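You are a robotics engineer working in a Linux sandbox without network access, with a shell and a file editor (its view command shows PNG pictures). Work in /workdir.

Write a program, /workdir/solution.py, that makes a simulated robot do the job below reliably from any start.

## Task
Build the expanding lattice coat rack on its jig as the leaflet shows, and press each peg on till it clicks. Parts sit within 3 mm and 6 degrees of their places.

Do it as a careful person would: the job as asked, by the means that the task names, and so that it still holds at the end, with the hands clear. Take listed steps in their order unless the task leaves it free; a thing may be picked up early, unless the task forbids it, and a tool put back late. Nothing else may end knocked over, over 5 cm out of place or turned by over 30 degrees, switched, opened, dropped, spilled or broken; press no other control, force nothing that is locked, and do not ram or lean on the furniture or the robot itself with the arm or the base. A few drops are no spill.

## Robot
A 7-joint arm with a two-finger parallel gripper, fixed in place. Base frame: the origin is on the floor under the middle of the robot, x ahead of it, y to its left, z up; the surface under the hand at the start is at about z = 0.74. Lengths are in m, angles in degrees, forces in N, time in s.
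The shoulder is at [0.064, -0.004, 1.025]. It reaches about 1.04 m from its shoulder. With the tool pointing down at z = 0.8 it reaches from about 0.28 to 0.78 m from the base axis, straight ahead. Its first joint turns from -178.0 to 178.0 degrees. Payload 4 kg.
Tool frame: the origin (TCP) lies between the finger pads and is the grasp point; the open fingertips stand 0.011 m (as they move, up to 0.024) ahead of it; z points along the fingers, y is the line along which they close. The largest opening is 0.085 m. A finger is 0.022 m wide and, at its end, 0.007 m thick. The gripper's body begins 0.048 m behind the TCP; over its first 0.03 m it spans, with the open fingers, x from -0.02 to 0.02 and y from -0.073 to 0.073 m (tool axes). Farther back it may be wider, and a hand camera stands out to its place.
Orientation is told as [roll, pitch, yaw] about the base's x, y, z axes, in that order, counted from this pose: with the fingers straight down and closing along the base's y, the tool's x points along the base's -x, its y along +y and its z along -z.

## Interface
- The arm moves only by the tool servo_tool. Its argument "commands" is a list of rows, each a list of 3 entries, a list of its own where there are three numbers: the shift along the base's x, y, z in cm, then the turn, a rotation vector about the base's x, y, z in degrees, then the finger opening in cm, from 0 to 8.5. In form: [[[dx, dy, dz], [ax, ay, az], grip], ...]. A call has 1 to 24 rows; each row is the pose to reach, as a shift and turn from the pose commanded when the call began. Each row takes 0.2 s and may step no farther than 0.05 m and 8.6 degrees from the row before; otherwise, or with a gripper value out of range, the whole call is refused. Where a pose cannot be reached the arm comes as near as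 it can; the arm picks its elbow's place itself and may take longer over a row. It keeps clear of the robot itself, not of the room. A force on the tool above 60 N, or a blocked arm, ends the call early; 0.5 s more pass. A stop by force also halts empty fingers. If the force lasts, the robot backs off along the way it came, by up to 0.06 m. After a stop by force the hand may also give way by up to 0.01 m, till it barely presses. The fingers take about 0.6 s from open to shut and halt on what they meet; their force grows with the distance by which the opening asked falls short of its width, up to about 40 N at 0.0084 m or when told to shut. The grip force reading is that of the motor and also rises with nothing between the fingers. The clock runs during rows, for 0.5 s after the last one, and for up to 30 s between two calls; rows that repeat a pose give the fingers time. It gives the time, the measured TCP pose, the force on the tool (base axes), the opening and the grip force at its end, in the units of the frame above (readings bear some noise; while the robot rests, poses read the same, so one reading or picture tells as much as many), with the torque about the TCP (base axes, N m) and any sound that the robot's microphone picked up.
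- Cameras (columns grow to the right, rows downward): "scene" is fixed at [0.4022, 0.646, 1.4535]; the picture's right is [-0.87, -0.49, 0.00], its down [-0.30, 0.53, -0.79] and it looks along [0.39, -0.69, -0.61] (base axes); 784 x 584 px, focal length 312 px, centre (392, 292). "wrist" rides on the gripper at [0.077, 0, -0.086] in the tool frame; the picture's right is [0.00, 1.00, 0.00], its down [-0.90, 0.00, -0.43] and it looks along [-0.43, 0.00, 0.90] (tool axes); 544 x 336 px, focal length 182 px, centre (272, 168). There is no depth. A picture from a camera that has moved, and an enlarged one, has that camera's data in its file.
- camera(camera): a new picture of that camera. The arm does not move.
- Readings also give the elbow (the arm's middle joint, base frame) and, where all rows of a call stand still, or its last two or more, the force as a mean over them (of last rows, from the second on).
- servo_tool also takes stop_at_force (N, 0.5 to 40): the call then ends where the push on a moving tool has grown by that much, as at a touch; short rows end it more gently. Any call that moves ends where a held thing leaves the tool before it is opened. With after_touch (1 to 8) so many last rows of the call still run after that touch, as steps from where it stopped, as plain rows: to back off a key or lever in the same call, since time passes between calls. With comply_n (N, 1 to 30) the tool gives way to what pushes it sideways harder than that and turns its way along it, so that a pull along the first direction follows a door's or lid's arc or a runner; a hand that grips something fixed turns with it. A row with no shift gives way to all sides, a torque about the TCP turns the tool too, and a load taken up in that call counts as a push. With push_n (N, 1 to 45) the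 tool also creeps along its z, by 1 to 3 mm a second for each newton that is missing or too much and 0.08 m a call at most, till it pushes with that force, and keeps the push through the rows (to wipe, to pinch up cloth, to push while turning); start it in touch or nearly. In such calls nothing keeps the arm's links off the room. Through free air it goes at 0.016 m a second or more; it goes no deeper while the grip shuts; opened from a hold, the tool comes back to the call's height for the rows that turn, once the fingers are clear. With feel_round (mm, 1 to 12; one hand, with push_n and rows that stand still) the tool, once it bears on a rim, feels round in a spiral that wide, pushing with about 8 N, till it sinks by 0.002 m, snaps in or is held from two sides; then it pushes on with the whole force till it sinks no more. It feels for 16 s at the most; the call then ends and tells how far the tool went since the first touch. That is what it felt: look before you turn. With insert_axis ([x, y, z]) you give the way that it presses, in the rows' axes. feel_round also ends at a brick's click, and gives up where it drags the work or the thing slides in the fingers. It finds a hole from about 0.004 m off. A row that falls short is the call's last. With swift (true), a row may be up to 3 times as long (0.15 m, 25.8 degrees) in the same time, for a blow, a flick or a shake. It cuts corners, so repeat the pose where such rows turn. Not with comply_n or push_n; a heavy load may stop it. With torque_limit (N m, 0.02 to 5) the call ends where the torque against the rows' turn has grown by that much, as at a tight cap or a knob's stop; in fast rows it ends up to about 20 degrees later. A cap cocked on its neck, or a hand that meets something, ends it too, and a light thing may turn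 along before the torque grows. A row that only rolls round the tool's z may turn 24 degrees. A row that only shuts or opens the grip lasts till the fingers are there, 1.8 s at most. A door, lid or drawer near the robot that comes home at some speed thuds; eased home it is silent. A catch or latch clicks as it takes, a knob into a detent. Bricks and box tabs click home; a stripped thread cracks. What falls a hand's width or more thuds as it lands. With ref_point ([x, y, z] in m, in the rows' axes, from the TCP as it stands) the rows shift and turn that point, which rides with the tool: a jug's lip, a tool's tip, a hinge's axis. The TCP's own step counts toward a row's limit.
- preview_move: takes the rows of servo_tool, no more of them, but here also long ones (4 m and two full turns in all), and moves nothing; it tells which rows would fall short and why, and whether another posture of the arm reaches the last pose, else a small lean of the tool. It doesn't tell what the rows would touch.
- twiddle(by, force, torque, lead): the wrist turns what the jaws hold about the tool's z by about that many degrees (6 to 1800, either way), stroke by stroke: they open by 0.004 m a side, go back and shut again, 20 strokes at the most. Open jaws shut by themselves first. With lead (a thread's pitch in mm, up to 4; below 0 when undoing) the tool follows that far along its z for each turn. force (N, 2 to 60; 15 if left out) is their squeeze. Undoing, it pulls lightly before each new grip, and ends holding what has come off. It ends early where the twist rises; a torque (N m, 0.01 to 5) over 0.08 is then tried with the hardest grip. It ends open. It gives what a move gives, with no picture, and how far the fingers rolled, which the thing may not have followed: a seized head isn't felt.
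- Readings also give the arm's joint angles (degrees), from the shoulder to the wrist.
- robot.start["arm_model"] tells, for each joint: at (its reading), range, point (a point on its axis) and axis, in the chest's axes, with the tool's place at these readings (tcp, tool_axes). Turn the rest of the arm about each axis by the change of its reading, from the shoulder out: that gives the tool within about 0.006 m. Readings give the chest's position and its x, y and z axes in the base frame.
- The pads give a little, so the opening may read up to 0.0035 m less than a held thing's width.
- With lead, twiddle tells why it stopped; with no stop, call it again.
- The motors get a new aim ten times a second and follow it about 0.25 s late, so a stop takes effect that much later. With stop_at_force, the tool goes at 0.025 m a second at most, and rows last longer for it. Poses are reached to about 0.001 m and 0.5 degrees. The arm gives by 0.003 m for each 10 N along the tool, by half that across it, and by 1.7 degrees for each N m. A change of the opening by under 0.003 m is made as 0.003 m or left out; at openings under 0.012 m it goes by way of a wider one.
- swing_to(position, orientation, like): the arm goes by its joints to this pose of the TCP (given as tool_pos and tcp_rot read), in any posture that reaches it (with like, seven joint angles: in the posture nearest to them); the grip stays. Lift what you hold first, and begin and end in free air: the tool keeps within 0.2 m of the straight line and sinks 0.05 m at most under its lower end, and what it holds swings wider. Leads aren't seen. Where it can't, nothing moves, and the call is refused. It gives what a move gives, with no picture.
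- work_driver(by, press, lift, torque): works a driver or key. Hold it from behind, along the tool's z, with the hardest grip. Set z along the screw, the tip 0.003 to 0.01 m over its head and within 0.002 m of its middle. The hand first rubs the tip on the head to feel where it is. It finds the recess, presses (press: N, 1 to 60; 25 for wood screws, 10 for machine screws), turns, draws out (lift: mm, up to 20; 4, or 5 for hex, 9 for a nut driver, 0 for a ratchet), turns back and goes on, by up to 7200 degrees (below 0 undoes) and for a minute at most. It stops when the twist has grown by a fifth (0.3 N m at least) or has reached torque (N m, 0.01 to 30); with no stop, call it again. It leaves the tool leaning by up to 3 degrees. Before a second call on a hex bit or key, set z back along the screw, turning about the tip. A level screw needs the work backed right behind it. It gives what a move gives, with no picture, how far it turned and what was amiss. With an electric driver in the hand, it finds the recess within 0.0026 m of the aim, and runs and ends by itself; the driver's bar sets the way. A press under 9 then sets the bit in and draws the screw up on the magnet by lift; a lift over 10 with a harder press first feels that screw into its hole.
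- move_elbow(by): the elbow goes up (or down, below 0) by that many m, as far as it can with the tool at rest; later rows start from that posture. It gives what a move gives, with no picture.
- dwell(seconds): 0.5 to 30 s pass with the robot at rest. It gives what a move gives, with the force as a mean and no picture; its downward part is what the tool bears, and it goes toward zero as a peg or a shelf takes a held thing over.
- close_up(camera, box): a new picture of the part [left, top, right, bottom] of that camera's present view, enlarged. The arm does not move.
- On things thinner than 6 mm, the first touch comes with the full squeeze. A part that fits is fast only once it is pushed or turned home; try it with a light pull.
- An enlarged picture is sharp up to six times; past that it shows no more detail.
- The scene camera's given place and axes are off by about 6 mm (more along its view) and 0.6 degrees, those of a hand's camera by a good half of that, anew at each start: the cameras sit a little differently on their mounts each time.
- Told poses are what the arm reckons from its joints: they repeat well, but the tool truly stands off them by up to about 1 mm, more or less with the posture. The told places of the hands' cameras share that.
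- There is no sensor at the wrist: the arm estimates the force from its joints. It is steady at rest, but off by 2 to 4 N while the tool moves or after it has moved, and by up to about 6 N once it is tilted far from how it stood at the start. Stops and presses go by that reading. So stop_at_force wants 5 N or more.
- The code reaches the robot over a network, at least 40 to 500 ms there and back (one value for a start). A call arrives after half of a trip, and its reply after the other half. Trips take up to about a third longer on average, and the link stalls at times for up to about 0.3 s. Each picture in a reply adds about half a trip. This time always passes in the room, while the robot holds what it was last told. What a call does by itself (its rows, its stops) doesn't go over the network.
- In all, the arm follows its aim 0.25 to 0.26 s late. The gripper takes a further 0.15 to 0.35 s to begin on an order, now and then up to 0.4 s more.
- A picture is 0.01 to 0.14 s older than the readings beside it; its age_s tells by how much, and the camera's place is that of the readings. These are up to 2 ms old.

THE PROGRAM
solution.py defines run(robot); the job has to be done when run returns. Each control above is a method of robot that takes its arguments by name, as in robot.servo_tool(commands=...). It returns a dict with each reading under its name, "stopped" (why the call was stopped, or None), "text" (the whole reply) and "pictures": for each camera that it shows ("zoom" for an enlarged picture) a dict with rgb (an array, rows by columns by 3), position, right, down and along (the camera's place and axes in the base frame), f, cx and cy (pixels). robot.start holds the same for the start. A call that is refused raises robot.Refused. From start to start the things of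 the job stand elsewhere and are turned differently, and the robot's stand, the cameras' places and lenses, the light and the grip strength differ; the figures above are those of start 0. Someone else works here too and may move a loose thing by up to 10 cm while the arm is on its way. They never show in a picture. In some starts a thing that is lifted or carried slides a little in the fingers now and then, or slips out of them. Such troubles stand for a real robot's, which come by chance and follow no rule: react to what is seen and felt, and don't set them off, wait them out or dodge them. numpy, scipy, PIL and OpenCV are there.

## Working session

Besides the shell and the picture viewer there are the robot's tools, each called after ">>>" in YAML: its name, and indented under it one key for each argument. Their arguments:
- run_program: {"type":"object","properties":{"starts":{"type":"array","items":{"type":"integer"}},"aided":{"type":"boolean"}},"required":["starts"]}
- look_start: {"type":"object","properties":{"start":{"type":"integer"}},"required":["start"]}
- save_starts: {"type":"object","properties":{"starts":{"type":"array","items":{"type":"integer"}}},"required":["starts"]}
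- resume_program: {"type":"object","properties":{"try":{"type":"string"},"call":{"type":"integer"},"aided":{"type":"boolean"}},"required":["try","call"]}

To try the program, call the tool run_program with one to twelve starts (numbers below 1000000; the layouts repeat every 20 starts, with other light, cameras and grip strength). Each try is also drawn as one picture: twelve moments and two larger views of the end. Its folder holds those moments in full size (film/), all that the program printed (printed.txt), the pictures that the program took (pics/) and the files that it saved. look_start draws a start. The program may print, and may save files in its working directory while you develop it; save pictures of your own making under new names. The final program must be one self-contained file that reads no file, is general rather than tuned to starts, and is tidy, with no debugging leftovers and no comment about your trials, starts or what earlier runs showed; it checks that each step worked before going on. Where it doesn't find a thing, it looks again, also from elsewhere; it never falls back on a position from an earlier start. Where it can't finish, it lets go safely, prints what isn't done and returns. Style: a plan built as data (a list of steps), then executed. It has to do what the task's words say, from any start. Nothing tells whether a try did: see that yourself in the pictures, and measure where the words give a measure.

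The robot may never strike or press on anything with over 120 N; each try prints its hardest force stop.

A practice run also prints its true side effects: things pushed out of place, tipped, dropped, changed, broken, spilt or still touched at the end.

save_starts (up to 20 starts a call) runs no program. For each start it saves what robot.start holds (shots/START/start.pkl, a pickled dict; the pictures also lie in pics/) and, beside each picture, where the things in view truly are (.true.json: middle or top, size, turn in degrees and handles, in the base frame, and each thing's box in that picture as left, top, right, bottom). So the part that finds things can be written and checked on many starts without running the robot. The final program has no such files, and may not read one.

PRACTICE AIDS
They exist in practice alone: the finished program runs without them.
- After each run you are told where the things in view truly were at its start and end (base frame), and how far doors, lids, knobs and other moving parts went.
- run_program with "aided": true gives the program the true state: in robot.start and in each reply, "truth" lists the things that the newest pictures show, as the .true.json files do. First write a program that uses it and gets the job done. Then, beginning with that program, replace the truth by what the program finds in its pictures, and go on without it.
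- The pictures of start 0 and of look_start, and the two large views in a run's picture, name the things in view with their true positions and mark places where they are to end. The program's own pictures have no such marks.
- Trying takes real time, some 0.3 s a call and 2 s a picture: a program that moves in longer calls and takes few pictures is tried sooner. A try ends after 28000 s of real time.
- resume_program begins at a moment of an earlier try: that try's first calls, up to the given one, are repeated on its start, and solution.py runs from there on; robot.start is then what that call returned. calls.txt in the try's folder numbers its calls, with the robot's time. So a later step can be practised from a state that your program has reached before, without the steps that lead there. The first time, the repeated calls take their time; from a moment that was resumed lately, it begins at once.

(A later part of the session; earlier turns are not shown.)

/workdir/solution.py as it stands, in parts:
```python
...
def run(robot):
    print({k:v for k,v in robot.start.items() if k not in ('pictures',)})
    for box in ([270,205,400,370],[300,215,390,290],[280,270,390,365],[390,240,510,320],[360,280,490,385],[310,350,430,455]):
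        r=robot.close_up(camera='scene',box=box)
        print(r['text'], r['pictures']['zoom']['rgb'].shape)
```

View /workdir/runs/002_start0/pics/001_zoom.png

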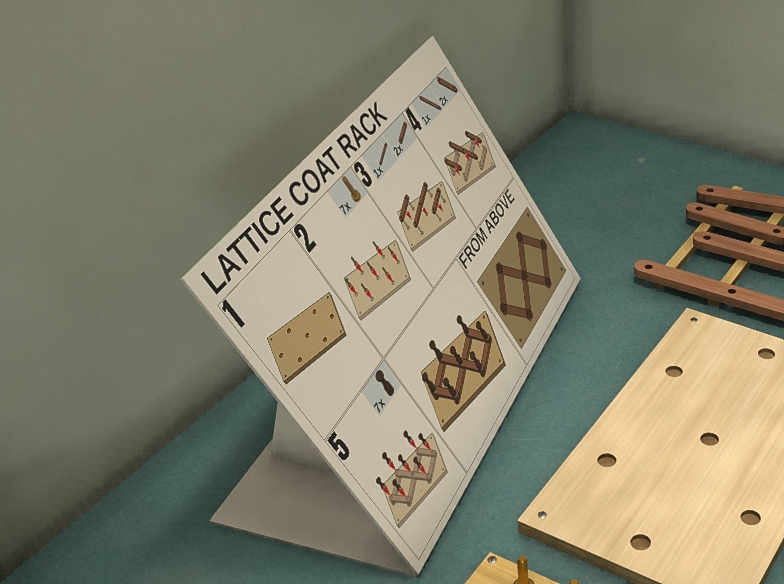

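View /workdir/runs/002_start0/pics/004_zoom.png

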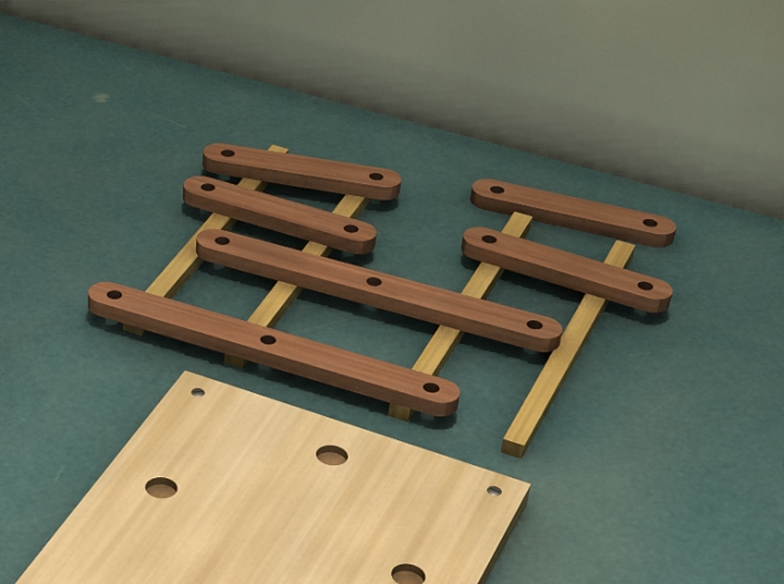

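View /workdir/runs/002_start0/pics/005_zoom.png

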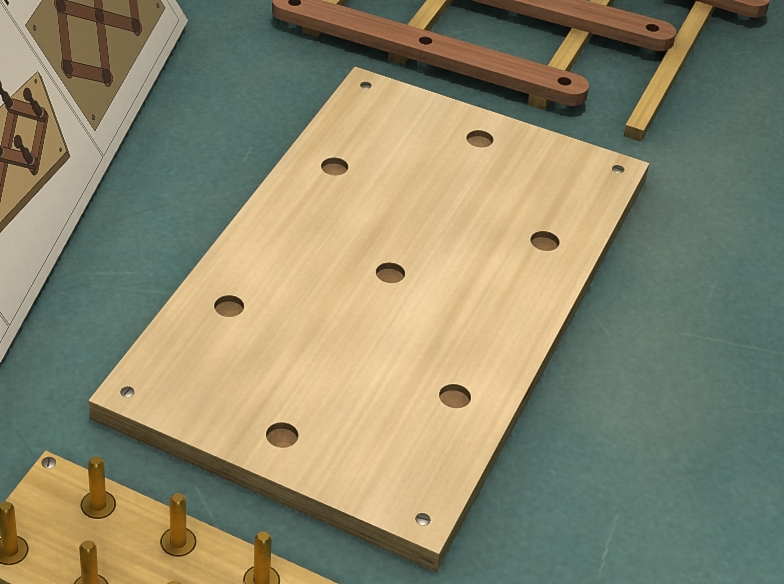

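View /workdir/runs/002_start0/pics/006_zoom.png

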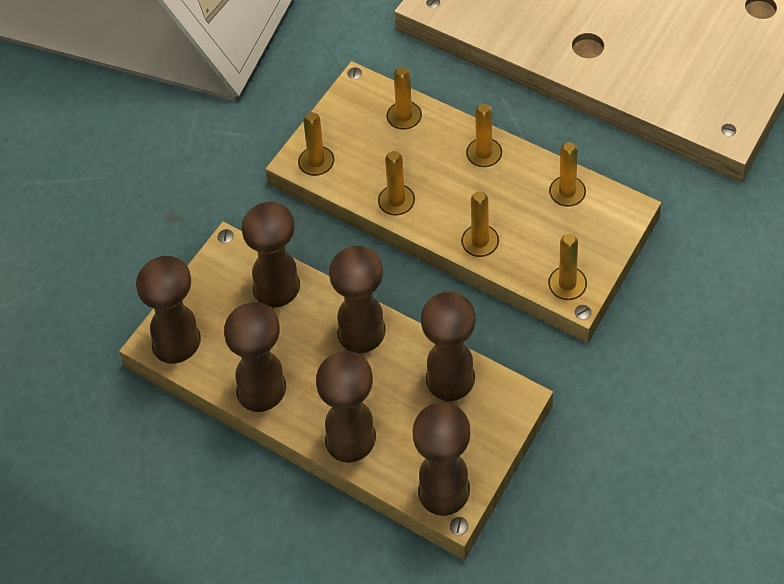

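```bash
cd /workdir && cat > /tmp/m.py <<'EOF'
import pickle, json, numpy as np, cv2
ims=[]
for s in range(20):
    d=pickle.load(open(f'shots/{s}/start.pkl','rb'))
    p=d['pictures']['scene']
    print(s, d['tool_pos'], d['tcp_rot'], d['joint angles'], d['chest position'], 'cam', p['position'], p['along'], p['f'], p['rgb'].shape, d['pictures']['wrist']['f'], d['pictures']['wrist']['rgb'].shape)
    im=p['rgb'][:,:,::-1].copy()
    cv2.putText(im,str(s),(10,40),0,1.4,(0,255,255),3)
    ims.append(cv2.resize(im,(784,584)))
for k in range(5):
    g=np.vstack([np.hstack(ims[4*k:4*k+2]),np.hstack(ims[4*k+2:4*k+4])])
    cv2.imwrite(f'/tmp/sc{k}.png',g)
print(d.keys())
for s in range(20):
    t=json.load(open(f'shots/{s}/pics/000_scene.true.json'))['things']
    print(s)
    for x in t: print('   ',x['name'],x['centre'],x['size'],x['yaw'],x['tilt'],x['foot_top_z'])
EOF
python3 /tmp/m.py
```

```text
0 [0.334, 0.267, 0.985] [0.0, 0.0, 0.0] [42.5, 13.9, -2.0, 102.3, 0.5, 63.8, 135.4] [0.0001, -0.0002, 1.0248] cam [0.4022 0.646  1.4535] [ 0.3855 -0.6901 -0.6125] 312.1 (584, 784, 3) 182.3 (336, 544, 3)
1 [0.5178, 0.0397, 0.9938] [0.0, 0.0, 0.0] [-29.6, 34.3, -57.8, 85.8, 29.3, 76.2, 149.2] [0.0001, -0.0001, 1.0248] cam [0.0516 0.6457 1.2933] [ 0.2741 -0.7219 -0.6354] 301.6 (584, 784, 3) 182.3 (336, 544, 3)
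2 [0.4824, -0.1714, 1.0372] [0.0, -0.1, 0.0] [6.8, 24.0, 44.1, 83.5, -16.8, 79.2, -142.0] [0.0001, 0.0002, 1.0248] cam [0.4    0.4958 1.2929] [-0.0112 -0.7096 -0.7045] 317.7 (584, 784, 3) 182.3 (336, 544, 3)
3 [0.446, -0.1118, 1.0786] [0.0, 0.0, 0.0] [-2.1, 12.5, 18.3, 86.7, -3.9, 81.5, -159.5] [0.0, -0.0, 1.0247] cam [0.0525 0.6453 1.2945] [ 0.4302 -0.7936 -0.4303] 306.6 (584, 784, 3) 182.3 (336, 544, 3)
4 [0.4575, -0.0461, 1.0577] [0.0, 0.0, -0.1] [120.7, -45.3, 79.1, 91.3, 44.6, 96.8, 140.5] [0.0, 0.0, 1.0248] cam [0.055  0.647  1.2959] [ 0.8397 -0.5108 -0.1842] 332.5 (584, 784, 3) 182.3 (336, 544, 3)
5 [0.4336, 0.1323, 0.9899] [0.0, -0.1, 0.0] [-16.1, 22.1, -48.7, 98.3, 17.8, 67.7, 142.6] [-0.0, 0.0001, 1.0246] cam [0.3999 0.6449 1.2942] [-0.0051 -0.8792 -0.4764] 292.8 (584, 784, 3) 182.3 (336, 544, 3)
6 [0.4239, 0.1781, 1.0507] [0.0, 0.0, 0.0] [-0.5, 17.0, -35.4, 88.9, 10.0, 77.2, 144.0] [-0.0001, 0.0001, 1.025] cam [0.0525 0.6456 1.2942] [ 0.4395 -0.7658 -0.4695] 333.2 (584, 784, 3) 182.3 (336, 544, 3)
7 [0.3346, 0.3329, 1.0388] [0.0, 0.0, 0.0] [49.3, 17.6, -1.4, 86.7, 0.5, 75.8, 129.2] [-0.0001, -0.0001, 1.025] cam [0.4007 0.6462 1.4525] [ 0.1115 -0.6379 -0.762 ] 381.2 (584, 784, 3) 182.3 (336, 544, 3)
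8 [0.3471, -0.2874, 1.0098] [0.0, 0.0, 0.0] [-43.5, 15.4, 2.2, 95.3, -0.6, 69.3, -134.1] [0.0001, 0.0, 1.0247] cam [0.0533 0.6459 1.4546] [ 0.5611 -0.7105 -0.4248] 336.4 (584, 784, 3) 182.3 (336, 544, 3)
9 [0.4212, 0.1837, 1.07] [0.0, 0.1, 0.1] [1.9, 16.1, -33.4, 85.9, 8.9, 80.7, 144.3] [-0.0, -0.0001, 1.0247] cam [0.4026 0.4968 1.2928] [ 0.4314 -0.5429 -0.7206] 361.4 (584, 784, 3) 182.3 (336, 544, 3)
10 [0.4581, -0.0452, 1.0733] [0.0, -0.1, 0.0] [120.9, -43.8, 79.0, 88.9, 43.5, 98.3, 141.9] [0.0001, 0.0001, 1.0247] cam [0.0549 0.6476 1.4548] [ 0.8328 -0.4132 -0.3683] 386.2 (584, 784, 3) 182.3 (336, 544, 3)
11 [0.4798, -0.0492, 1.079] [0.0, 0.0, 0.0] [16.8, 16.3, 32.5, 83.3, -8.7, 83.0, -164.3] [-0.0001, 0.0001, 1.0248] cam [0.4013 0.496  1.2929] [ 0.2203 -0.6893 -0.6902] 304.8 (584, 784, 3) 182.3 (336, 544, 3)
12 [0.4216, -0.1939, 1.079] [0.0, 0.0, 0.0] [0.5, 15.0, 38.6, 85.7, -9.4, 82.5, -141.6] [0.0002, 0.0, 1.0248] cam [0.3997 0.6454 1.2935] [-0.0598 -0.8001 -0.5969] 383.0 (584, 784, 3) 182.3 (336, 544, 3)
13 [0.4423, -0.1253, 1.0711] [0.0, 0.0, 0.0] [-3.1, 12.8, 19.5, 87.8, -4.3, 80.2, -157.1] [0.0001, -0.0, 1.0247] cam [0.0529 0.6467 1.4532] [ 0.4949 -0.5655 -0.6598] 399.2 (584, 784, 3) 182.3 (336, 544, 3)
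14 [0.508, -0.0753, 1.084] [0.0, 0.0, -0.1] [10.8, 20.6, 31.1, 76.4, -10.6, 85.8, -160.7] [-0.0, 0.0001, 1.0248] cam [0.3988 0.6458 1.453 ] [-0.2059 -0.7062 -0.6774] 335.9 (584, 784, 3) 182.3 (336, 544, 3)
15 [0.3252, 0.3249, 0.9949] [0.0, 0.1, 0.0] [50.3, 17.9, -0.3, 94.7, 0.1, 67.5, 129.4] [-0.0, 0.0001, 1.0247] cam [0.4019 0.4962 1.2929] [ 0.3295 -0.641  -0.6932] 357.6 (584, 784, 3) 182.3 (336, 544, 3)
16 [0.4479, 0.1032, 1.0539] [-0.1, 0.0, 0.0] [-5.7, 15.1, -26.8, 89.3, 7.0, 77.3, 158.1] [0.0, 0.0002, 1.0249] cam [0.0547 0.6467 1.2955] [ 0.7867 -0.5612 -0.2571] 396.6 (584, 784, 3) 182.3 (336, 544, 3)
17 [0.446, 0.3099, 1.0359] [-0.1, 0.0, 0.0] [35.2, 26.5, -5.6, 74.0, 2.6, 79.7, 139.3] [-0.0, -0.0001, 1.0246] cam [0.0542 0.6469 1.2992] [ 0.714  -0.5287 -0.4591] 383.7 (584, 784, 3) 182.3 (336, 544, 3)
18 [0.4596, 0.0021, 1.0623] [-0.1, 0.1, -0.2] [-48.2, 42.5, -94.8, 87.4, 42.5, 95.3, 136.2] [0.0001, -0.0001, 1.0248] cam [0.4008 0.4961 1.4527] [ 0.1452 -0.6605 -0.7366] 319.5 (584, 784, 3) 182.3 (336, 544, 3)
19 [0.4691, 0.2385, 1.0825] [0.0, 0.0, 0.0] [14.6, 24.4, -25.3, 71.0, 10.2, 86.7, 141.5] [0.0002, 0.0001, 1.0247] cam [0.0523 0.6451 1.2948] [ 0.3981 -0.8402 -0.3681] 322.4 (584, 784, 3) 182.3 (336, 544, 3)
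dict_keys(['stopped', 'text', 'time_s', 'tool_pos', 'tcp_rot', 'force', 'wrist_torque', 'width', 'gripper_force', 'joint angles', 'elbow', 'chest position', 'chest axes', 'pictures', 'arm_model'])
0
    pivot pin [0.596, 0.237, 0.766] [0.016, 0.016, 0.039] -90.0 0 [0.747, 0.786]
    pivot pin [0.642, 0.237, 0.766] [0.016, 0.016, 0.039] -90.0 0 [0.747, 0.786]
    pivot pin [0.688, 0.237, 0.766] [0.016, 0.016, 0.039] -90.0 0 [0.747, 0.786]
    pivot pin [0.734, 0.237, 0.766] [0.016, 0.016, 0.039] -90.0 0 [0.747, 0.786]
    pivot pin [0.619, 0.193, 0.766] [0.016, 0.016, 0.039] -90.0 0 [0.747, 0.786]
    pivot pin [0.665, 0.193, 0.766] [0.016, 0.016, 0.039] -90.0 0 [0.747, 0.786]
    pivot pin [0.711, 0.193, 0.766] [0.016, 0.016, 0.039] -90.0 0 [0.747, 0.786]
    short slat [0.774, -0.416, 0.755] [0.128, 0.022, 0.01] 12.0 0 [0.75, 0.76]
    long slat [0.686, -0.316, 0.755] [0.224, 0.022, 0.01] 3.0 0 [0.75, 0.76]
    short slat [0.611, -0.469, 0.745] [0.128, 0.022, 0.01] 6.0 0 [0.74, 0.75]
    short slat [0.767, -0.362, 0.755] [0.128, 0.022, 0.01] 0.0 0 [0.75, 0.76]
    long slat [0.718, -0.233, 0.755] [0.224, 0.022, 0.01] 2.0 0 [0.75, 0.76]
    short slat [0.593, -0.391, 0.755] [0.128, 0.022, 0.01] -1.0 0 [0.75, 0.76]
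    coat peg [0.596, 0.347, 0.775] [0.023, 0.023, 0.057] 0.0 0 [0.747, 0.804]
    coat peg [0.642, 0.347, 0.775] [0.023, 0.023, 0.057] 0.0 0 [0.747, 0.804]
    coat peg [0.688, 0.347, 0.775] [0.023, 0.023, 0.057] 0.0 0 [0.747, 0.804]
1
    pivot pin [0.596, 0.237, 0.766] [0.016, 0.016, 0.039] -90.0 0 [0.747, 0.786]
    pivot pin [0.642, 0.237, 0.766] [0.016, 0.016, 0.039] -90.0 0 [0.747, 0.786]
    pivot pin [0.688, 0.237, 0.766] [0.016, 0.016, 0.039] -90.0 0 [0.747, 0.786]
    pivot pin [0.734, 0.236, 0.766] [0.016, 0.016, 0.039] -92.0 0 [0.747, 0.786]
    pivot pin [0.619, 0.193, 0.766] [0.016, 0.016, 0.039] -90.0 0 [0.747, 0.786]
    pivot pin [0.665, 0.193, 0.766] [0.016, 0.016, 0.039] -90.0 0 [0.747, 0.786]
    pivot pin [0.711, 0.193, 0.766] [0.016, 0.016, 0.039] -90.0 0 [0.747, 0.786]
    short slat [0.744, -0.459, 0.745] [0.128, 0.022, 0.01] -4.0 0 [0.74, 0.75]
    long slat [0.685, -0.306, 0.755] [0.224, 0.022, 0.01] 0.0 0 [0.75, 0.76]
    short slat [0.536, -0.448, 0.745] [0.128, 0.022, 0.01] -26.0 0 [0.74, 0.75]
    short slat [0.762, -0.416, 0.755] [0.128, 0.022, 0.01] -1.0 0 [0.75, 0.76]
    long slat [0.688, -0.241, 0.755] [0.224, 0.022, 0.01] 0.0 0 [0.75, 0.76]
    short slat [0.597, -0.366, 0.755] [0.128, 0.022, 0.01] 4.0 0 [0.75, 0.76]
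    coat peg [0.596, 0.347, 0.775] [0.023, 0.023, 0.057] 0.0 0 [0.747, 0.804]
    coat peg [0.642, 0.347, 0.775] [0.023, 0.023, 0.057] 0.0 0 [0.747, 0.804]
    coat peg [0.688, 0.347, 0.775] [0.023, 0.023, 0.057] 0.0 0 [0.747, 0.804]
2
    pivot pin [0.596, 0.237, 0.766] [0.016, 0.016, 0.039] -90.0 0 [0.747, 0.786]
    pivot pin [0.642, 0.237, 0.766] [0.016, 0.016, 0.039] -90.0 0 [0.747, 0.786]
    pivot pin [0.688, 0.237, 0.766] [0.016, 0.016, 0.039] -90.0 0 [0.747, 0.786]
    pivot pin [0.734, 0.237, 0.766] [0.016, 0.016, 0.039] -90.0 0 [0.747, 0.786]
    pivot pin [0.619, 0.193, 0.766] [0.016, 0.016, 0.039] -90.0 0 [0.747, 0.786]
    pivot pin [0.665, 0.193, 0.766] [0.016, 0.016, 0.039] -90.0 0 [0.747, 0.786]
    pivot pin [0.711, 0.193, 0.766] [0.016, 0.016, 0.039] -90.0 0 [0.747, 0.786]
    short slat [0.826, -0.443, 0.753] [0.128, 0.022, 0.01] 8.0 7 [0.74, 0.766]
    long slat [0.684, -0.319, 0.755] [0.224, 0.022, 0.01] 2.0 0 [0.75, 0.76]
    short slat [0.611, -0.456, 0.75] [0.128, 0.022, 0.01] 4.0 32 [0.74, 0.76]
    short slat [0.765, -0.385, 0.755] [0.128, 0.022, 0.01] 6.0 0 [0.75, 0.76]
    long slat [0.653, -0.226, 0.755] [0.224, 0.022, 0.01] -1.0 0 [0.75, 0.76]
    short slat [0.594, -0.381, 0.755] [0.128, 0.022, 0.01] 10.0 0 [0.75, 0.76]
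    coat peg [0.596, 0.347, 0.775] [0.023, 0.023, 0.057] 0.0 0 [0.747, 0.804]
    coat peg [0.642, 0.347, 0.775] [0.023, 0.023, 0.057] 0.0 0 [0.747, 0.804]
    coat peg [0.688, 0.347, 0.775] [0.023, 0.023, 0.057] 0.0 0 [0.747, 0.804]
3
    pivot pin [0.596, 0.237, 0.766] [0.016, 0.016, 0.039] -87.0 0 [0.747, 0.786]
    pivot pin [0.642, 0.237, 0.766] [0.016, 0.016, 0.039] -90.0 0 [0.747, 0.786]
    pivot pin [0.688, 0.237, 0.766] [0.016, 0.016, 0.039] -90.0 0 [0.747, 0.786]
    pivot pin [0.734, 0.237, 0.766] [0.016, 0.016, 0.039] -90.0 0 [0.747, 0.786]
    pivot pin [0.619, 0.193, 0.766] [0.016, 0.016, 0.039] -90.0 0 [0.747, 0.786]
    pivot pin [0.665, 0.193, 0.766] [0.016, 0.016, 0.039] -90.0 0 [0.747, 0.786]
    pivot pin [0.711, 0.193, 0.766] [0.016, 0.016, 0.039] -90.0 0 [0.747, 0.786]
    short slat [0.783, -0.433, 0.755] [0.128, 0.022, 0.01] -4.0 0 [0.75, 0.76]
    long slat [0.624, -0.301, 0.755] [0.224, 0.022, 0.01] -4.0 0 [0.75, 0.76]
    short slat [0.614, -0.413, 0.755] [0.128, 0.022, 0.01] 6.0 0 [0.75, 0.76]
    short slat [0.842, -0.33, 0.751] [0.128, 0.022, 0.01] 0.0 6 [0.74, 0.763]
    long slat [0.685, -0.23, 0.755] [0.224, 0.022, 0.01] -2.0 0 [0.75, 0.76]
    short slat [0.598, -0.357, 0.755] [0.128, 0.022, 0.01] 1.0 0 [0.75, 0.76]
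    coat peg [0.596, 0.347, 0.775] [0.023, 0.023, 0.057] 0.0 0 [0.747, 0.804]
    coat peg [0.642, 0.347, 0.775] [0.023, 0.023, 0.057] 0.0 0 [0.747, 0.804]
    coat peg [0.688, 0.347, 0.775] [0.023, 0.023, 0.057] 0.0 0 [0.747, 0.804]
4
    pivot pin [0.596, 0.237, 0.766] [0.016, 0.016, 0.039] -90.0 0 [0.747, 0.786]
    pivot pin [0.642, 0.237, 0.766] [0.016, 0.016, 0.039] -90.0 0 [0.747, 0.786]
    pivot pin [0.688, 0.237, 0.766] [0.016, 0.016, 0.039] -90.0 0 [0.747, 0.786]
    pivot pin [0.734, 0.237, 0.766] [0.016, 0.016, 0.039] -90.0 0 [0.747, 0.786]
    pivot pin [0.619, 0.193, 0.766] [0.016, 0.016, 0.039] -90.0 0 [0.747, 0.786]
    pivot pin [0.665, 0.193, 0.766] [0.016, 0.016, 0.039] -90.0 0 [0.747, 0.786]
    pivot pin [0.711, 0.193, 0.766] [0.016, 0.016, 0.039] -90.0 0 [0.747, 0.786]
    short slat [0.785, -0.451, 0.753] [0.128, 0.022, 0.01] 16.0 19 [0.739, 0.767]
    long slat [0.685, -0.306, 0.755] [0.224, 0.022, 0.01] 0.0 0 [0.75, 0.76]
    short slat [0.549, -0.438, 0.753] [0.128, 0.022, 0.01] 0.0 7 [0.74, 0.766]
    short slat [0.747, -0.365, 0.755] [0.128, 0.022, 0.01] -3.0 0 [0.75, 0.76]
    long slat [0.685, -0.25, 0.755] [0.224, 0.022, 0.01] 0.0 0 [0.75, 0.76]
    short slat [0.476, -0.283, 0.745] [0.128, 0.022, 0.01] -34.0 0 [0.74, 0.75]
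    coat peg [0.596, 0.347, 0.775] [0.023, 0.023, 0.057] 0.0 0 [0.747, 0.804]
    coat peg [0.642, 0.347, 0.775] [0.023, 0.023, 0.057] 0.0 0 [0.747, 0.804]
    coat peg [0.688, 0.347, 0.775] [0.023, 0.023, 0.057] 0.0 0 [0.747, 0.804]
5
    pivot pin [0.596, 0.237, 0.766] [0.016, 0.016, 0.039] -90.0 0 [0.747, 0.786]
    pivot pin [0.642, 0.236, 0.766] [0.016, 0.016, 0.039] -86.0 0 [0.747, 0.786]
    pivot pin [0.688, 0.237, 0.766] [0.016, 0.016, 0.039] -90.0 0 [0.747, 0.786]
    pivot pin [0.734, 0.237, 0.766] [0.016, 0.016, 0.039] -90.0 0 [0.747, 0.786]
    pivot pin [0.619, 0.193, 0.766] [0.016, 0.016, 0.039] -90.0 0 [0.747, 0.786]
    pivot pin [0.664, 0.192, 0.766] [0.016, 0.016, 0.039] -81.0 0 [0.747, 0.786]
    pivot pin [0.711, 0.193, 0.766] [0.016, 0.016, 0.039] -90.0 0 [0.747, 0.786]
    short slat [0.727, -0.477, 0.745] [0.128, 0.022, 0.01] -13.0 0 [0.74, 0.75]
    long slat [0.691, -0.315, 0.755] [0.224, 0.022, 0.01] 0.0 0 [0.75, 0.76]
    short slat [0.581, -0.457, 0.745] [0.128, 0.022, 0.01] 0.0 0 [0.74, 0.75]
    short slat [0.776, -0.392, 0.755] [0.128, 0.022, 0.01] -3.0 0 [0.75, 0.76]
    long slat [0.68, -0.234, 0.755] [0.224, 0.022, 0.01] 6.0 0 [0.75, 0.76]
    short slat [0.47, -0.305, 0.745] [0.128, 0.022, 0.01] -6.0 0 [0.74, 0.75]
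    coat peg [0.596, 0.347, 0.775] [0.023, 0.023, 0.057] 0.0 0 [0.747, 0.804]
    coat peg [0.642, 0.347, 0.775] [0.023, 0.023, 0.057] 0.0 0 [0.747, 0.804]
    coat peg [0.688, 0.347, 0.775] [0.023, 0.023, 0.057] 0.0 0 [0.747, 0.804]
6
    pivot pin [0.596, 0.237, 0.766] [0.016, 0.016, 0.039] -90.0 0 [0.747, 0.786]
    pivot pin [0.642, 0.237, 0.766] [0.016, 0.016, 0.039] -90.0 0 [0.747, 0.786]
    pivot pin [0.688, 0.237, 0.766] [0.016, 0.016, 0.039] -90.0 0 [0.747, 0.786]
    pivot pin [0.734, 0.237, 0.766] [0.016, 0.016, 0.039] -90.0 0 [0.747, 0.786]
    pivot pin [0.619, 0.193, 0.766] [0.016, 0.016, 0.039] -90.0 0 [0.747, 0.786]
    pivot pin [0.665, 0.193, 0.766] [0.016, 0.016, 0.039] -90.0 0 [0.747, 0.786]
    pivot pin [0.711, 0.193, 0.766] [0.016, 0.016, 0.039] -90.0 0 [0.747, 0.786]
    short slat [0.757, -0.424, 0.755] [0.128, 0.022, 0.01] 13.0 0 [0.75, 0.76]
    long slat [0.685, -0.306, 0.755] [0.224, 0.022, 0.01] 0.0 0 [0.75, 0.76]
    short slat [0.593, -0.457, 0.75] [0.128, 0.022, 0.01] -4.0 31 [0.74, 0.76]
    short slat [0.751, -0.357, 0.755] [0.128, 0.022, 0.01] -2.0 0 [0.75, 0.76]
    long slat [0.627, -0.229, 0.755] [0.224, 0.022, 0.01] -9.0 0 [0.75, 0.76]
    short slat [0.527, -0.387, 0.751] [0.128, 0.022, 0.01] 17.0 6 [0.74, 0.763]
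    coat peg [0.596, 0.347, 0.775] [0.023, 0.023, 0.057] 0.0 0 [0.747, 0.804]
    coat peg [0.642, 0.347, 0.775] [0.023, 0.023, 0.057] 0.0 0 [0.747, 0.804]
    coat peg [0.688, 0.347, 0.775] [0.023, 0.023, 0.057] 0.0 0 [0.747, 0.804]
7
    pivot pin [0.596, 0.237, 0.766] [0.016, 0.016, 0.039] -90.0 0 [0.747, 0.786]
    pivot pin [0.642, 0.237, 0.766] [0.016, 0.016, 0.039] -90.0 0 [0.747, 0.786]
    pivot pin [0.688, 0.237, 0.766] [0.016, 0.016, 0.039] -90.0 0 [0.747, 0.786]
    pivot pin [0.734, 0.237, 0.766] [0.016, 0.016, 0.039] -90.0 0 [0.747, 0.786]
    pivot pin [0.619, 0.193, 0.766] [0.016, 0.016, 0.039] -90.0 0 [0.747, 0.786]
    pivot pin [0.666, 0.193, 0.766] [0.016, 0.016, 0.039] -93.0 0 [0.747, 0.786]
    pivot pin [0.711, 0.193, 0.766] [0.016, 0.016, 0.039] -90.0 0 [0.747, 0.786]
    short slat [0.82, -0.442, 0.753] [0.128, 0.022, 0.01] -2.0 7 [0.74, 0.766]
    long slat [0.751, -0.306, 0.755] [0.224, 0.022, 0.01] 8.0 0 [0.75, 0.76]
    short slat [0.617, -0.454, 0.75] [0.128, 0.022, 0.01] 1.0 36 [0.74, 0.761]
    short slat [0.836, -0.378, 0.752] [0.128, 0.022, 0.01] 5.0 6 [0.74, 0.764]
    long slat [0.615, -0.216, 0.75] [0.224, 0.022, 0.01] -1.0 32 [0.74, 0.76]
    short slat [0.545, -0.309, 0.752] [0.128, 0.022, 0.01] -33.0 8 [0.739, 0.766]
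    coat peg [0.596, 0.347, 0.775] [0.023, 0.023, 0.057] 0.0 0 [0.747, 0.804]
    coat peg [0.642, 0.347, 0.775] [0.023, 0.023, 0.057] 0.0 0 [0.747, 0.804]
    coat peg [0.688, 0.347, 0.775] [0.023, 0.023, 0.057] 0.0 0 [0.747, 0.804]
8
    pivot pin [0.596, 0.237, 0.766] [0.016, 0.016, 0.039] -90.0 0 [0.747, 0.786]
    pivot pin [0.642, 0.237, 0.766] [0.016, 0.016, 0.039] -90.0 0 [0.747, 0.786]
    pivot pin [0.688, 0.237, 0.766] [0.016, 0.016, 0.039] -90.0 0 [0.747, 0.786]
    pivot pin [0.734, 0.237, 0.766] [0.016, 0.016, 0.039] -90.0 0 [0.747, 0.786]
    pivot pin [0.619, 0.193, 0.766] [0.016, 0.016, 0.039] -90.0 0 [0.747, 0.786]
    pivot pin [0.665, 0.193, 0.766] [0.016, 0.016, 0.039] -90.0 0 [0.747, 0.786]
    pivot pin [0.711, 0.193, 0.766] [0.016, 0.016, 0.039] -90.0 0 [0.747, 0.786]
    short slat [0.763, -0.427, 0.755] [0.128, 0.022, 0.01] -2.0 0 [0.75, 0.76]
    long slat [0.625, -0.304, 0.755] [0.224, 0.022, 0.01] -7.0 0 [0.75, 0.76]
    short slat [0.589, -0.423, 0.755] [0.128, 0.022, 0.01] -20.0 0 [0.75, 0.76]
    short slat [0.851, -0.304, 0.751] [0.128, 0.022, 0.01] 7.0 5 [0.74, 0.762]
    long slat [0.685, -0.25, 0.755] [0.224, 0.022, 0.01] 0.0 0 [0.75, 0.76]
    short slat [0.603, -0.362, 0.755] [0.128, 0.022, 0.01] 0.0 0 [0.75, 0.76]
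    coat peg [0.596, 0.347, 0.775] [0.023, 0.023, 0.057] 0.0 0 [0.747, 0.804]
    coat peg [0.642, 0.347, 0.775] [0.023, 0.023, 0.057] 0.0 0 [0.747, 0.804]
    coat peg [0.688, 0.347, 0.775] [0.023, 0.023, 0.057] 0.0 0 [0.747, 0.804]
9
    pivot pin [0.596, 0.237, 0.766] [0.016, 0.016, 0.039] -90.0 0 [0.747, 0.786]
    pivot pin [0.642, 0.237, 0.766] [0.016, 0.016, 0.039] -90.0 0 [0.747, 0.786]
    pivot pin [0.688, 0.237, 0.766] [0.016, 0.016, 0.039] -90.0 0 [0.747, 0.786]
    pivot pin [0.734, 0.237, 0.766] [0.016, 0.016, 0.039] -90.0 0 [0.747, 0.786]
    pivot pin [0.619, 0.193, 0.766] [0.016, 0.016, 0.039] -90.0 0 [0.747, 0.786]
    pivot pin [0.665, 0.193, 0.766] [0.016, 0.016, 0.039] -90.0 0 [0.747, 0.786]
    pivot pin [0.711, 0.192, 0.766] [0.016, 0.016, 0.039] -93.0 0 [0.747, 0.786]
    short slat [0.747, -0.451, 0.753] [0.128, 0.022, 0.01] -13.0 21 [0.739, 0.767]
    long slat [0.687, -0.292, 0.755] [0.224, 0.022, 0.01] -2.0 0 [0.75, 0.76]
    short slat [0.522, -0.438, 0.75] [0.128, 0.022, 0.01] -20.0 34 [0.74, 0.761]
    short slat [0.825, -0.38, 0.753] [0.128, 0.022, 0.01] 6.0 7 [0.74, 0.765]
    long slat [0.685, -0.25, 0.755] [0.224, 0.022, 0.01] 0.0 0 [0.75, 0.76]
    short slat [0.591, -0.342, 0.755] [0.128, 0.022, 0.01] 8.0 0 [0.75, 0.76]
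    coat peg [0.596, 0.347, 0.775] [0.023, 0.023, 0.057] 0.0 0 [0.747, 0.804]
    coat peg [0.642, 0.347, 0.775] [0.023, 0.023, 0.057] 0.0 0 [0.747, 0.804]
    coat peg [0.688, 0.347, 0.775] [0.023, 0.023, 0.057] 0.0 0 [0.747, 0.804]
10
    pivot pin [0.596, 0.237, 0.766] [0.016, 0.016, 0.039] -113.0 0 [0.747, 0.786]
    pivot pin [0.642, 0.237, 0.766] [0.016, 0.016, 0.039] -90.0 0 [0.747, 0.786]
    pivot pin [0.688, 0.237, 0.766] [0.016, 0.016, 0.039] -90.0 0 [0.747, 0.786]
    pivot pin [0.735, 0.238, 0.766] [0.016, 0.016, 0.039] -90.0 0 [0.747, 0.786]
    pivot pin [0.619, 0.193, 0.766] [0.016, 0.016, 0.039] -90.0 0 [0.747, 0.786]
    pivot pin [0.665, 0.193, 0.766] [0.016, 0.016, 0.039] -90.0 0 [0.747, 0.786]
    pivot pin [0.711, 0.193, 0.766] [0.016, 0.016, 0.039] -90.0 0 [0.747, 0.786]
    short slat [0.786, -0.433, 0.755] [0.128, 0.022, 0.01] 24.0 0 [0.75, 0.76]
    long slat [0.685, -0.306, 0.755] [0.224, 0.022, 0.01] 0.0 0 [0.75, 0.76]
    short slat [0.631, -0.464, 0.745] [0.128, 0.022, 0.01] 20.0 0 [0.74, 0.75]
    short slat [0.825, -0.367, 0.753] [0.128, 0.022, 0.01] -4.0 7 [0.74, 0.765]
    long slat [0.651, -0.244, 0.755] [0.224, 0.022, 0.01] 4.0 0 [0.75, 0.76]
    short slat [0.584, -0.36, 0.755] [0.128, 0.022, 0.01] 6.0 0 [0.75, 0.76]
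    coat peg [0.596, 0.347, 0.775] [0.023, 0.023, 0.057] 0.0 0 [0.747, 0.804]
    coat peg [0.642, 0.347, 0.775] [0.023, 0.023, 0.057] 0.0 0 [0.747, 0.804]
    coat peg [0.688, 0.347, 0.775] [0.023, 0.023, 0.057] 0.0 0 [0.747, 0.804]
11
    pivot pin [0.596, 0.237, 0.766] [0.016, 0.016, 0.039] -90.0 0 [0.747, 0.786]
    pivot pin [0.642, 0.237, 0.766] [0.016, 0.016, 0.039] -90.0 0 [0.747, 0.786]
    pivot pin [0.688, 0.237, 0.766] [0.016, 0.016, 0.039] -90.0 0 [0.747, 0.786]
    pivot pin [0.734, 0.237, 0.766] [0.016, 0.016, 0.039] -90.0 0 [0.747, 0.786]
    pivot pin [0.619, 0.193, 0.766] [0.016, 0.016, 0.039] -90.0 0 [0.747, 0.786]
    pivot pin [0.665, 0.193, 0.766] [0.016, 0.016, 0.039] -90.0 0 [0.747, 0.786]
    pivot pin [0.711, 0.193, 0.766] [0.016, 0.016, 0.039] -90.0 0 [0.747, 0.786]
    short slat [0.764, -0.461, 0.751] [0.128, 0.022, 0.01] 22.0 8 [0.739, 0.764]
    long slat [0.686, -0.311, 0.755] [0.224, 0.022, 0.01] -4.0 0 [0.75, 0.76]
    short slat [0.536, -0.431, 0.752] [0.128, 0.022, 0.01] 11.0 6 [0.74, 0.764]
    short slat [0.771, -0.371, 0.755] [0.128, 0.022, 0.01] 9.0 0 [0.75, 0.76]
    long slat [0.685, -0.25, 0.755] [0.224, 0.022, 0.01] 0.0 0 [0.75, 0.76]
    short slat [0.608, -0.362, 0.755] [0.128, 0.022, 0.01] -2.0 0 [0.75, 0.76]
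    coat peg [0.596, 0.347, 0.775] [0.023, 0.023, 0.057] 0.0 0 [0.747, 0.804]
    coat peg [0.642, 0.347, 0.775] [0.023, 0.023, 0.057] 0.0 0 [0.747, 0.804]
    coat peg [0.688, 0.347, 0.775] [0.023, 0.023, 0.057] 0.0 0 [0.747, 0.804]
12
    pivot pin [0.596, 0.237, 0.766] [0.016, 0.016, 0.039] -90.0 0 [0.747, 0.786]
    pivot pin [0.642, 0.237, 0.766] [0.016, 0.016, 0.039] -90.0 0 [0.747, 0.786]
    pivot pin [0.688, 0.237, 0.766] [0.016, 0.016, 0.039] -90.0 0 [0.747, 0.786]
    pivot pin [0.734, 0.237, 0.766] [0.016, 0.016, 0.039] -90.0 0 [0.747, 0.786]
    pivot pin [0.619, 0.193, 0.766] [0.016, 0.016, 0.039] -90.0 0 [0.747, 0.786]
    pivot pin [0.665, 0.193, 0.766] [0.016, 0.016, 0.039] -90.0 0 [0.747, 0.786]
    pivot pin [0.711, 0.193, 0.766] [0.016, 0.016, 0.039] -90.0 0 [0.747, 0.786]
    short slat [0.695, -0.472, 0.745] [0.128, 0.022, 0.01] 5.0 0 [0.74, 0.75]
    long slat [0.69, -0.318, 0.755] [0.224, 0.022, 0.01] 2.0 0 [0.75, 0.76]
    short slat [0.543, -0.409, 0.753] [0.128, 0.022, 0.01] -9.0 7 [0.74, 0.765]
    short slat [0.77, -0.375, 0.755] [0.128, 0.022, 0.01] 1.0 0 [0.75, 0.76]
    long slat [0.742, -0.225, 0.755] [0.224, 0.022, 0.01] 15.0 5 [0.74, 0.77]
    short slat [0.603, -0.362, 0.755] [0.128, 0.022, 0.01] 0.0 0 [0.75, 0.76]
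    coat peg [0.596, 0.347, 0.775] [0.023, 0.023, 0.057] 0.0 0 [0.747, 0.804]
    coat peg [0.642, 0.347, 0.775] [0.023, 0.023, 0.057] 0.0 0 [0.747, 0.804]
    coat peg [0.688, 0.347, 0.775] [0.023, 0.023, 0.057] 0.0 0 [0.747, 0.804]
13
    pivot pin [0.596, 0.237, 0.766] [0.016, 0.016, 0.039] -90.0 0 [0.747, 0.786]
    pivot pin [0.642, 0.237, 0.766] [0.016, 0.016, 0.039] -90.0 0 [0.747, 0.786]
    pivot pin [0.688, 0.237, 0.766] [0.016, 0.016, 0.039] -90.0 0 [0.747, 0.786]
    pivot pin [0.734, 0.237, 0.766] [0.016, 0.016, 0.039] -90.0 0 [0.747, 0.786]
    pivot pin [0.619, 0.193, 0.766] [0.016, 0.016, 0.039] -90.0 0 [0.747, 0.786]
    pivot pin [0.665, 0.193, 0.766] [0.016, 0.016, 0.039] -90.0 0 [0.747, 0.786]
    pivot pin [0.711, 0.194, 0.766] [0.016, 0.016, 0.039] -93.0 0 [0.747, 0.786]
    short slat [0.78, -0.425, 0.755] [0.128, 0.022, 0.01] 15.0 0 [0.75, 0.76]
    long slat [0.685, -0.306, 0.755] [0.224, 0.022, 0.01] 0.0 0 [0.75, 0.76]
    short slat [0.531, -0.453, 0.745] [0.128, 0.022, 0.01] -12.0 0 [0.74, 0.75]
    short slat [0.774, -0.351, 0.755] [0.128, 0.022, 0.01] 5.0 0 [0.75, 0.76]
    long slat [0.624, -0.242, 0.755] [0.224, 0.022, 0.01] 9.0 0 [0.75, 0.76]
    short slat [0.616, -0.385, 0.755] [0.128, 0.022, 0.01] 5.0 0 [0.75, 0.76]
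    coat peg [0.596, 0.347, 0.775] [0.023, 0.023, 0.057] 0.0 0 [0.747, 0.804]
    coat peg [0.642, 0.347, 0.775] [0.023, 0.023, 0.057] 0.0 0 [0.747, 0.804]
    coat peg [0.688, 0.347, 0.775] [0.023, 0.023, 0.057] 0.0 0 [0.747, 0.804]
14
    pivot pin [0.596, 0.236, 0.766] [0.016, 0.016, 0.039] -91.0 0 [0.747, 0.786]
    pivot pin [0.642, 0.237, 0.766] [0.016, 0.016, 0.039] -90.0 0 [0.747, 0.786]
    pivot pin [0.688, 0.237, 0.766] [0.016, 0.016, 0.039] -90.0 0 [0.747, 0.786]
    pivot pin [0.734, 0.237, 0.766] [0.016, 0.016, 0.039] -90.0 0 [0.747, 0.786]
    pivot pin [0.619, 0.193, 0.766] [0.016, 0.016, 0.039] -90.0 0 [0.747, 0.786]
    pivot pin [0.665, 0.193, 0.766] [0.016, 0.016, 0.039] -90.0 0 [0.747, 0.786]
    pivot pin [0.711, 0.193, 0.766] [0.016, 0.016, 0.039] -90.0 0 [0.747, 0.786]
    short slat [0.679, -0.47, 0.745] [0.128, 0.022, 0.01] -5.0 0 [0.74, 0.75]
    long slat [0.652, -0.293, 0.755] [0.224, 0.022, 0.01] 2.0 0 [0.75, 0.76]
    short slat [0.665, -0.422, 0.755] [0.128, 0.022, 0.01] -1.0 0 [0.75, 0.76]
    short slat [0.764, -0.345, 0.755] [0.128, 0.022, 0.01] -4.0 0 [0.75, 0.76]
    long slat [0.684, -0.243, 0.755] [0.224, 0.022, 0.01] -2.0 0 [0.75, 0.76]
    short slat [0.604, -0.346, 0.755] [0.128, 0.022, 0.01] -2.0 0 [0.75, 0.76]
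    coat peg [0.596, 0.347, 0.775] [0.023, 0.023, 0.057] 0.0 0 [0.747, 0.804]
    coat peg [0.642, 0.347, 0.775] [0.023, 0.023, 0.057] 0.0 0 [0.747, 0.804]
    coat peg [0.688, 0.347, 0.775] [0.023, 0.023, 0.057] 0.0 0 [0.747, 0.804]
15
    pivot pin [0.596, 0.237, 0.766] [0.016, 0.016, 0.039] -90.0 0 [0.747, 0.786]
    pivot pin [0.642, 0.237, 0.766] [0.016, 0.016, 0.039] -90.0 0 [0.747, 0.786]
    pivot pin [0.688, 0.237, 0.766] [0.016, 0.016, 0.039] -90.0 0 [0.747, 0.786]
    pivot pin [0.734, 0.237, 0.766] [0.016, 0.016, 0.039] -90.0 0 [0.747, 0.786]
    pivot pin [0.619, 0.193, 0.766] [0.016, 0.016, 0.039] -90.0 0 [0.747, 0.786]
    pivot pin [0.665, 0.193, 0.766] [0.016, 0.016, 0.039] -90.0 0 [0.747, 0.786]
    pivot pin [0.711, 0.193, 0.766] [0.016, 0.016, 0.039] -90.0 0 [0.747, 0.786]
    short slat [0.747, -0.414, 0.755] [0.128, 0.022, 0.01] 2.0 0 [0.75, 0.76]
    long slat [0.685, -0.306, 0.755] [0.224, 0.022, 0.01] 0.0 0 [0.75, 0.76]
    short slat [0.588, -0.465, 0.745] [0.128, 0.022, 0.01] 6.0 0 [0.74, 0.75]
    short slat [0.758, -0.36, 0.755] [0.128, 0.022, 0.01] 2.0 0 [0.75, 0.76]
    long slat [0.652, -0.233, 0.755] [0.224, 0.022, 0.01] 9.0 0 [0.75, 0.76]
    short slat [0.603, -0.358, 0.755] [0.128, 0.022, 0.01] -13.0 0 [0.75, 0.76]
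    coat peg [0.596, 0.347, 0.775] [0.023, 0.023, 0.057] 0.0 0 [0.747, 0.804]
    coat peg [0.642, 0.347, 0.775] [0.023, 0.023, 0.057] 0.0 0 [0.747, 0.804]
    coat peg [0.688, 0.347, 0.775] [0.023, 0.023, 0.057] 0.0 0 [0.747, 0.804]
16
    pivot pin [0.596, 0.237, 0.766] [0.016, 0.016, 0.039] -90.0 0 [0.747, 0.786]
    pivot pin [0.642, 0.237, 0.766] [0.016, 0.016, 0.039] -90.0 0 [0.747, 0.786]
    pivot pin [0.688, 0.237, 0.766] [0.016, 0.016, 0.039] -90.0 0 [0.747, 0.786]
    pivot pin [0.734, 0.237, 0.766] [0.016, 0.016, 0.039] -90.0 0 [0.747, 0.786]
    pivot pin [0.619, 0.193, 0.766] [0.016, 0.016, 0.039] -90.0 0 [0.747, 0.786]
    pivot pin [0.665, 0.193, 0.766] [0.016, 0.016, 0.039] -90.0 0 [0.747, 0.786]
    pivot pin [0.711, 0.193, 0.766] [0.016, 0.016, 0.039] -90.0 0 [0.747, 0.786]
    short slat [0.788, -0.455, 0.75] [0.128, 0.022, 0.01] 4.0 32 [0.74, 0.76]
    long slat [0.686, -0.309, 0.755] [0.224, 0.022, 0.01] -2.0 0 [0.75, 0.76]
    short slat [0.539, -0.431, 0.752] [0.128, 0.022, 0.01] 10.0 7 [0.74, 0.765]
    short slat [0.901, -0.273, 0.745] [0.128, 0.022, 0.01] 5.0 0 [0.74, 0.75]
    long slat [0.685, -0.25, 0.755] [0.224, 0.022, 0.01] 0.0 0 [0.75, 0.76]
    short slat [0.623, -0.371, 0.755] [0.128, 0.022, 0.01] -3.0 0 [0.75, 0.76]
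    coat peg [0.596, 0.347, 0.775] [0.023, 0.023, 0.057] 0.0 0 [0.747, 0.804]
    coat peg [0.642, 0.347, 0.775] [0.023, 0.023, 0.057] 0.0 0 [0.747, 0.804]
    coat peg [0.688, 0.347, 0.775] [0.023, 0.023, 0.057] 0.0 0 [0.747, 0.804]
17
    pivot pin [0.596, 0.237, 0.766] [0.016, 0.016, 0.039] -90.0 0 [0.747, 0.786]
    pivot pin [0.642, 0.237, 0.766] [0.016, 0.016, 0.039] -90.0 0 [0.747, 0.786]
    pivot pin [0.688, 0.237, 0.766] [0.016, 0.016, 0.039] -90.0 0 [0.747, 0.786]
    pivot pin [0.733, 0.238, 0.766] [0.016, 0.016, 0.039] -84.0 0 [0.747, 0.786]
    pivot pin [0.619, 0.193, 0.766] [0.016, 0.016, 0.039] -78.0 0 [0.747, 0.786]
    pivot pin [0.665, 0.193, 0.766] [0.016, 0.016, 0.039] -90.0 0 [0.747, 0.786]
    pivot pin [0.711, 0.193, 0.766] [0.016, 0.016, 0.039] -90.0 0 [0.747, 0.786]
    short slat [0.833, -0.439, 0.752] [0.128, 0.022, 0.01] -2.0 6 [0.74, 0.764]
    long slat [0.688, -0.296, 0.755] [0.224, 0.022, 0.01] 3.0 0 [0.75, 0.76]
    short slat [0.599, -0.412, 0.755] [0.128, 0.022, 0.01] 2.0 0 [0.75, 0.76]
    short slat [0.782, -0.399, 0.755] [0.128, 0.022, 0.01] 0.0 0 [0.75, 0.76]
    long slat [0.68, -0.246, 0.755] [0.224, 0.022, 0.01] 0.0 0 [0.75, 0.76]
    short slat [0.611, -0.354, 0.755] [0.128, 0.022, 0.01] -13.0 0 [0.75, 0.76]
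    coat peg [0.596, 0.347, 0.775] [0.023, 0.023, 0.057] 0.0 0 [0.747, 0.804]
    coat peg [0.642, 0.347, 0.775] [0.023, 0.023, 0.057] 0.0 0 [0.747, 0.804]
    coat peg [0.688, 0.347, 0.775] [0.023, 0.023, 0.057] 0.0 0 [0.747, 0.804]
18
    pivot pin [0.596, 0.237, 0.766] [0.016, 0.016, 0.039] -90.0 0 [0.747, 0.786]
    pivot pin [0.642, 0.237, 0.766] [0.016, 0.016, 0.039] -90.0 0 [0.747, 0.786]
    pivot pin [0.688, 0.237, 0.766] [0.016, 0.016, 0.039] -90.0 0 [0.747, 0.786]
    pivot pin [0.734, 0.237, 0.766] [0.016, 0.016, 0.039] -90.0 0 [0.747, 0.786]
    pivot pin [0.619, 0.193, 0.766] [0.016, 0.016, 0.039] -90.0 0 [0.747, 0.786]
    pivot pin [0.665, 0.193, 0.766] [0.016, 0.016, 0.039] -90.0 0 [0.747, 0.786]
    pivot pin [0.711, 0.193, 0.766] [0.016, 0.016, 0.039] -90.0 0 [0.747, 0.786]
    short slat [0.896, -0.295, 0.745] [0.128, 0.022, 0.01] 8.0 0 [0.74, 0.75]
    long slat [0.686, -0.305, 0.755] [0.224, 0.022, 0.01] 3.0 0 [0.75, 0.76]
    short slat [0.473, -0.295, 0.745] [0.128, 0.022, 0.01] 22.0 0 [0.74, 0.75]
    short slat [0.782, -0.366, 0.755] [0.128, 0.022, 0.01] 13.0 0 [0.75, 0.76]
    long slat [0.68, -0.244, 0.755] [0.224, 0.022, 0.01] 1.0 0 [0.75, 0.76]
    short slat [0.546, -0.379, 0.753] [0.128, 0.022, 0.01] -2.0 7 [0.74, 0.766]
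    coat peg [0.596, 0.347, 0.775] [0.023, 0.023, 0.057] 0.0 0 [0.747, 0.804]
    coat peg [0.642, 0.347, 0.775] [0.023, 0.023, 0.057] 0.0 0 [0.747, 0.804]
    coat peg [0.688, 0.347, 0.775] [0.023, 0.023, 0.057] 0.0 0 [0.747, 0.804]
19
    pivot pin [0.596, 0.237, 0.766] [0.016, 0.016, 0.039] -90.0 0 [0.747, 0.786]
    pivot pin [0.642, 0.237, 0.766] [0.016, 0.016, 0.039] -90.0 0 [0.747, 0.786]
    pivot pin [0.688, 0.237, 0.766] [0.016, 0.016, 0.039] -90.0 0 [0.747, 0.786]
    pivot pin [0.734, 0.237, 0.766] [0.016, 0.016, 0.039] -90.0 0 [0.747, 0.786]
    pivot pin [0.619, 0.193, 0.766] [0.016, 0.016, 0.039] -90.0 0 [0.747, 0.786]
    pivot pin [0.665, 0.193, 0.766] [0.016, 0.016, 0.039] -90.0 0 [0.747, 0.786]
    pivot pin [0.711, 0.193, 0.766] [0.016, 0.016, 0.039] -90.0 0 [0.747, 0.786]
    short slat [0.774, -0.428, 0.755] [0.128, 0.022, 0.01] 28.0 0 [0.75, 0.76]
    long slat [0.719, -0.304, 0.755] [0.224, 0.022, 0.01] 3.0 0 [0.75, 0.76]
    short slat [0.588, -0.454, 0.75] [0.128, 0.022, 0.01] 0.0 34 [0.74, 0.761]
    short slat [0.765, -0.349, 0.755] [0.128, 0.022, 0.01] -1.0 0 [0.75, 0.76]
    long slat [0.624, -0.228, 0.755] [0.224, 0.022, 0.01] -7.0 0 [0.75, 0.76]
    short slat [0.52, -0.343, 0.751] [0.128, 0.022, 0.01] 10.0 5 [0.74, 0.762]
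    coat peg [0.596, 0.347, 0.775] [0.023, 0.023, 0.057] 0.0 0 [0.747, 0.804]
    coat peg [0.642, 0.347, 0.775] [0.023, 0.023, 0.057] 0.0 0 [0.747, 0.804]
    coat peg [0.688, 0.347, 0.775] [0.023, 0.023, 0.057] 0.0 0 [0.747, 0.804]
```

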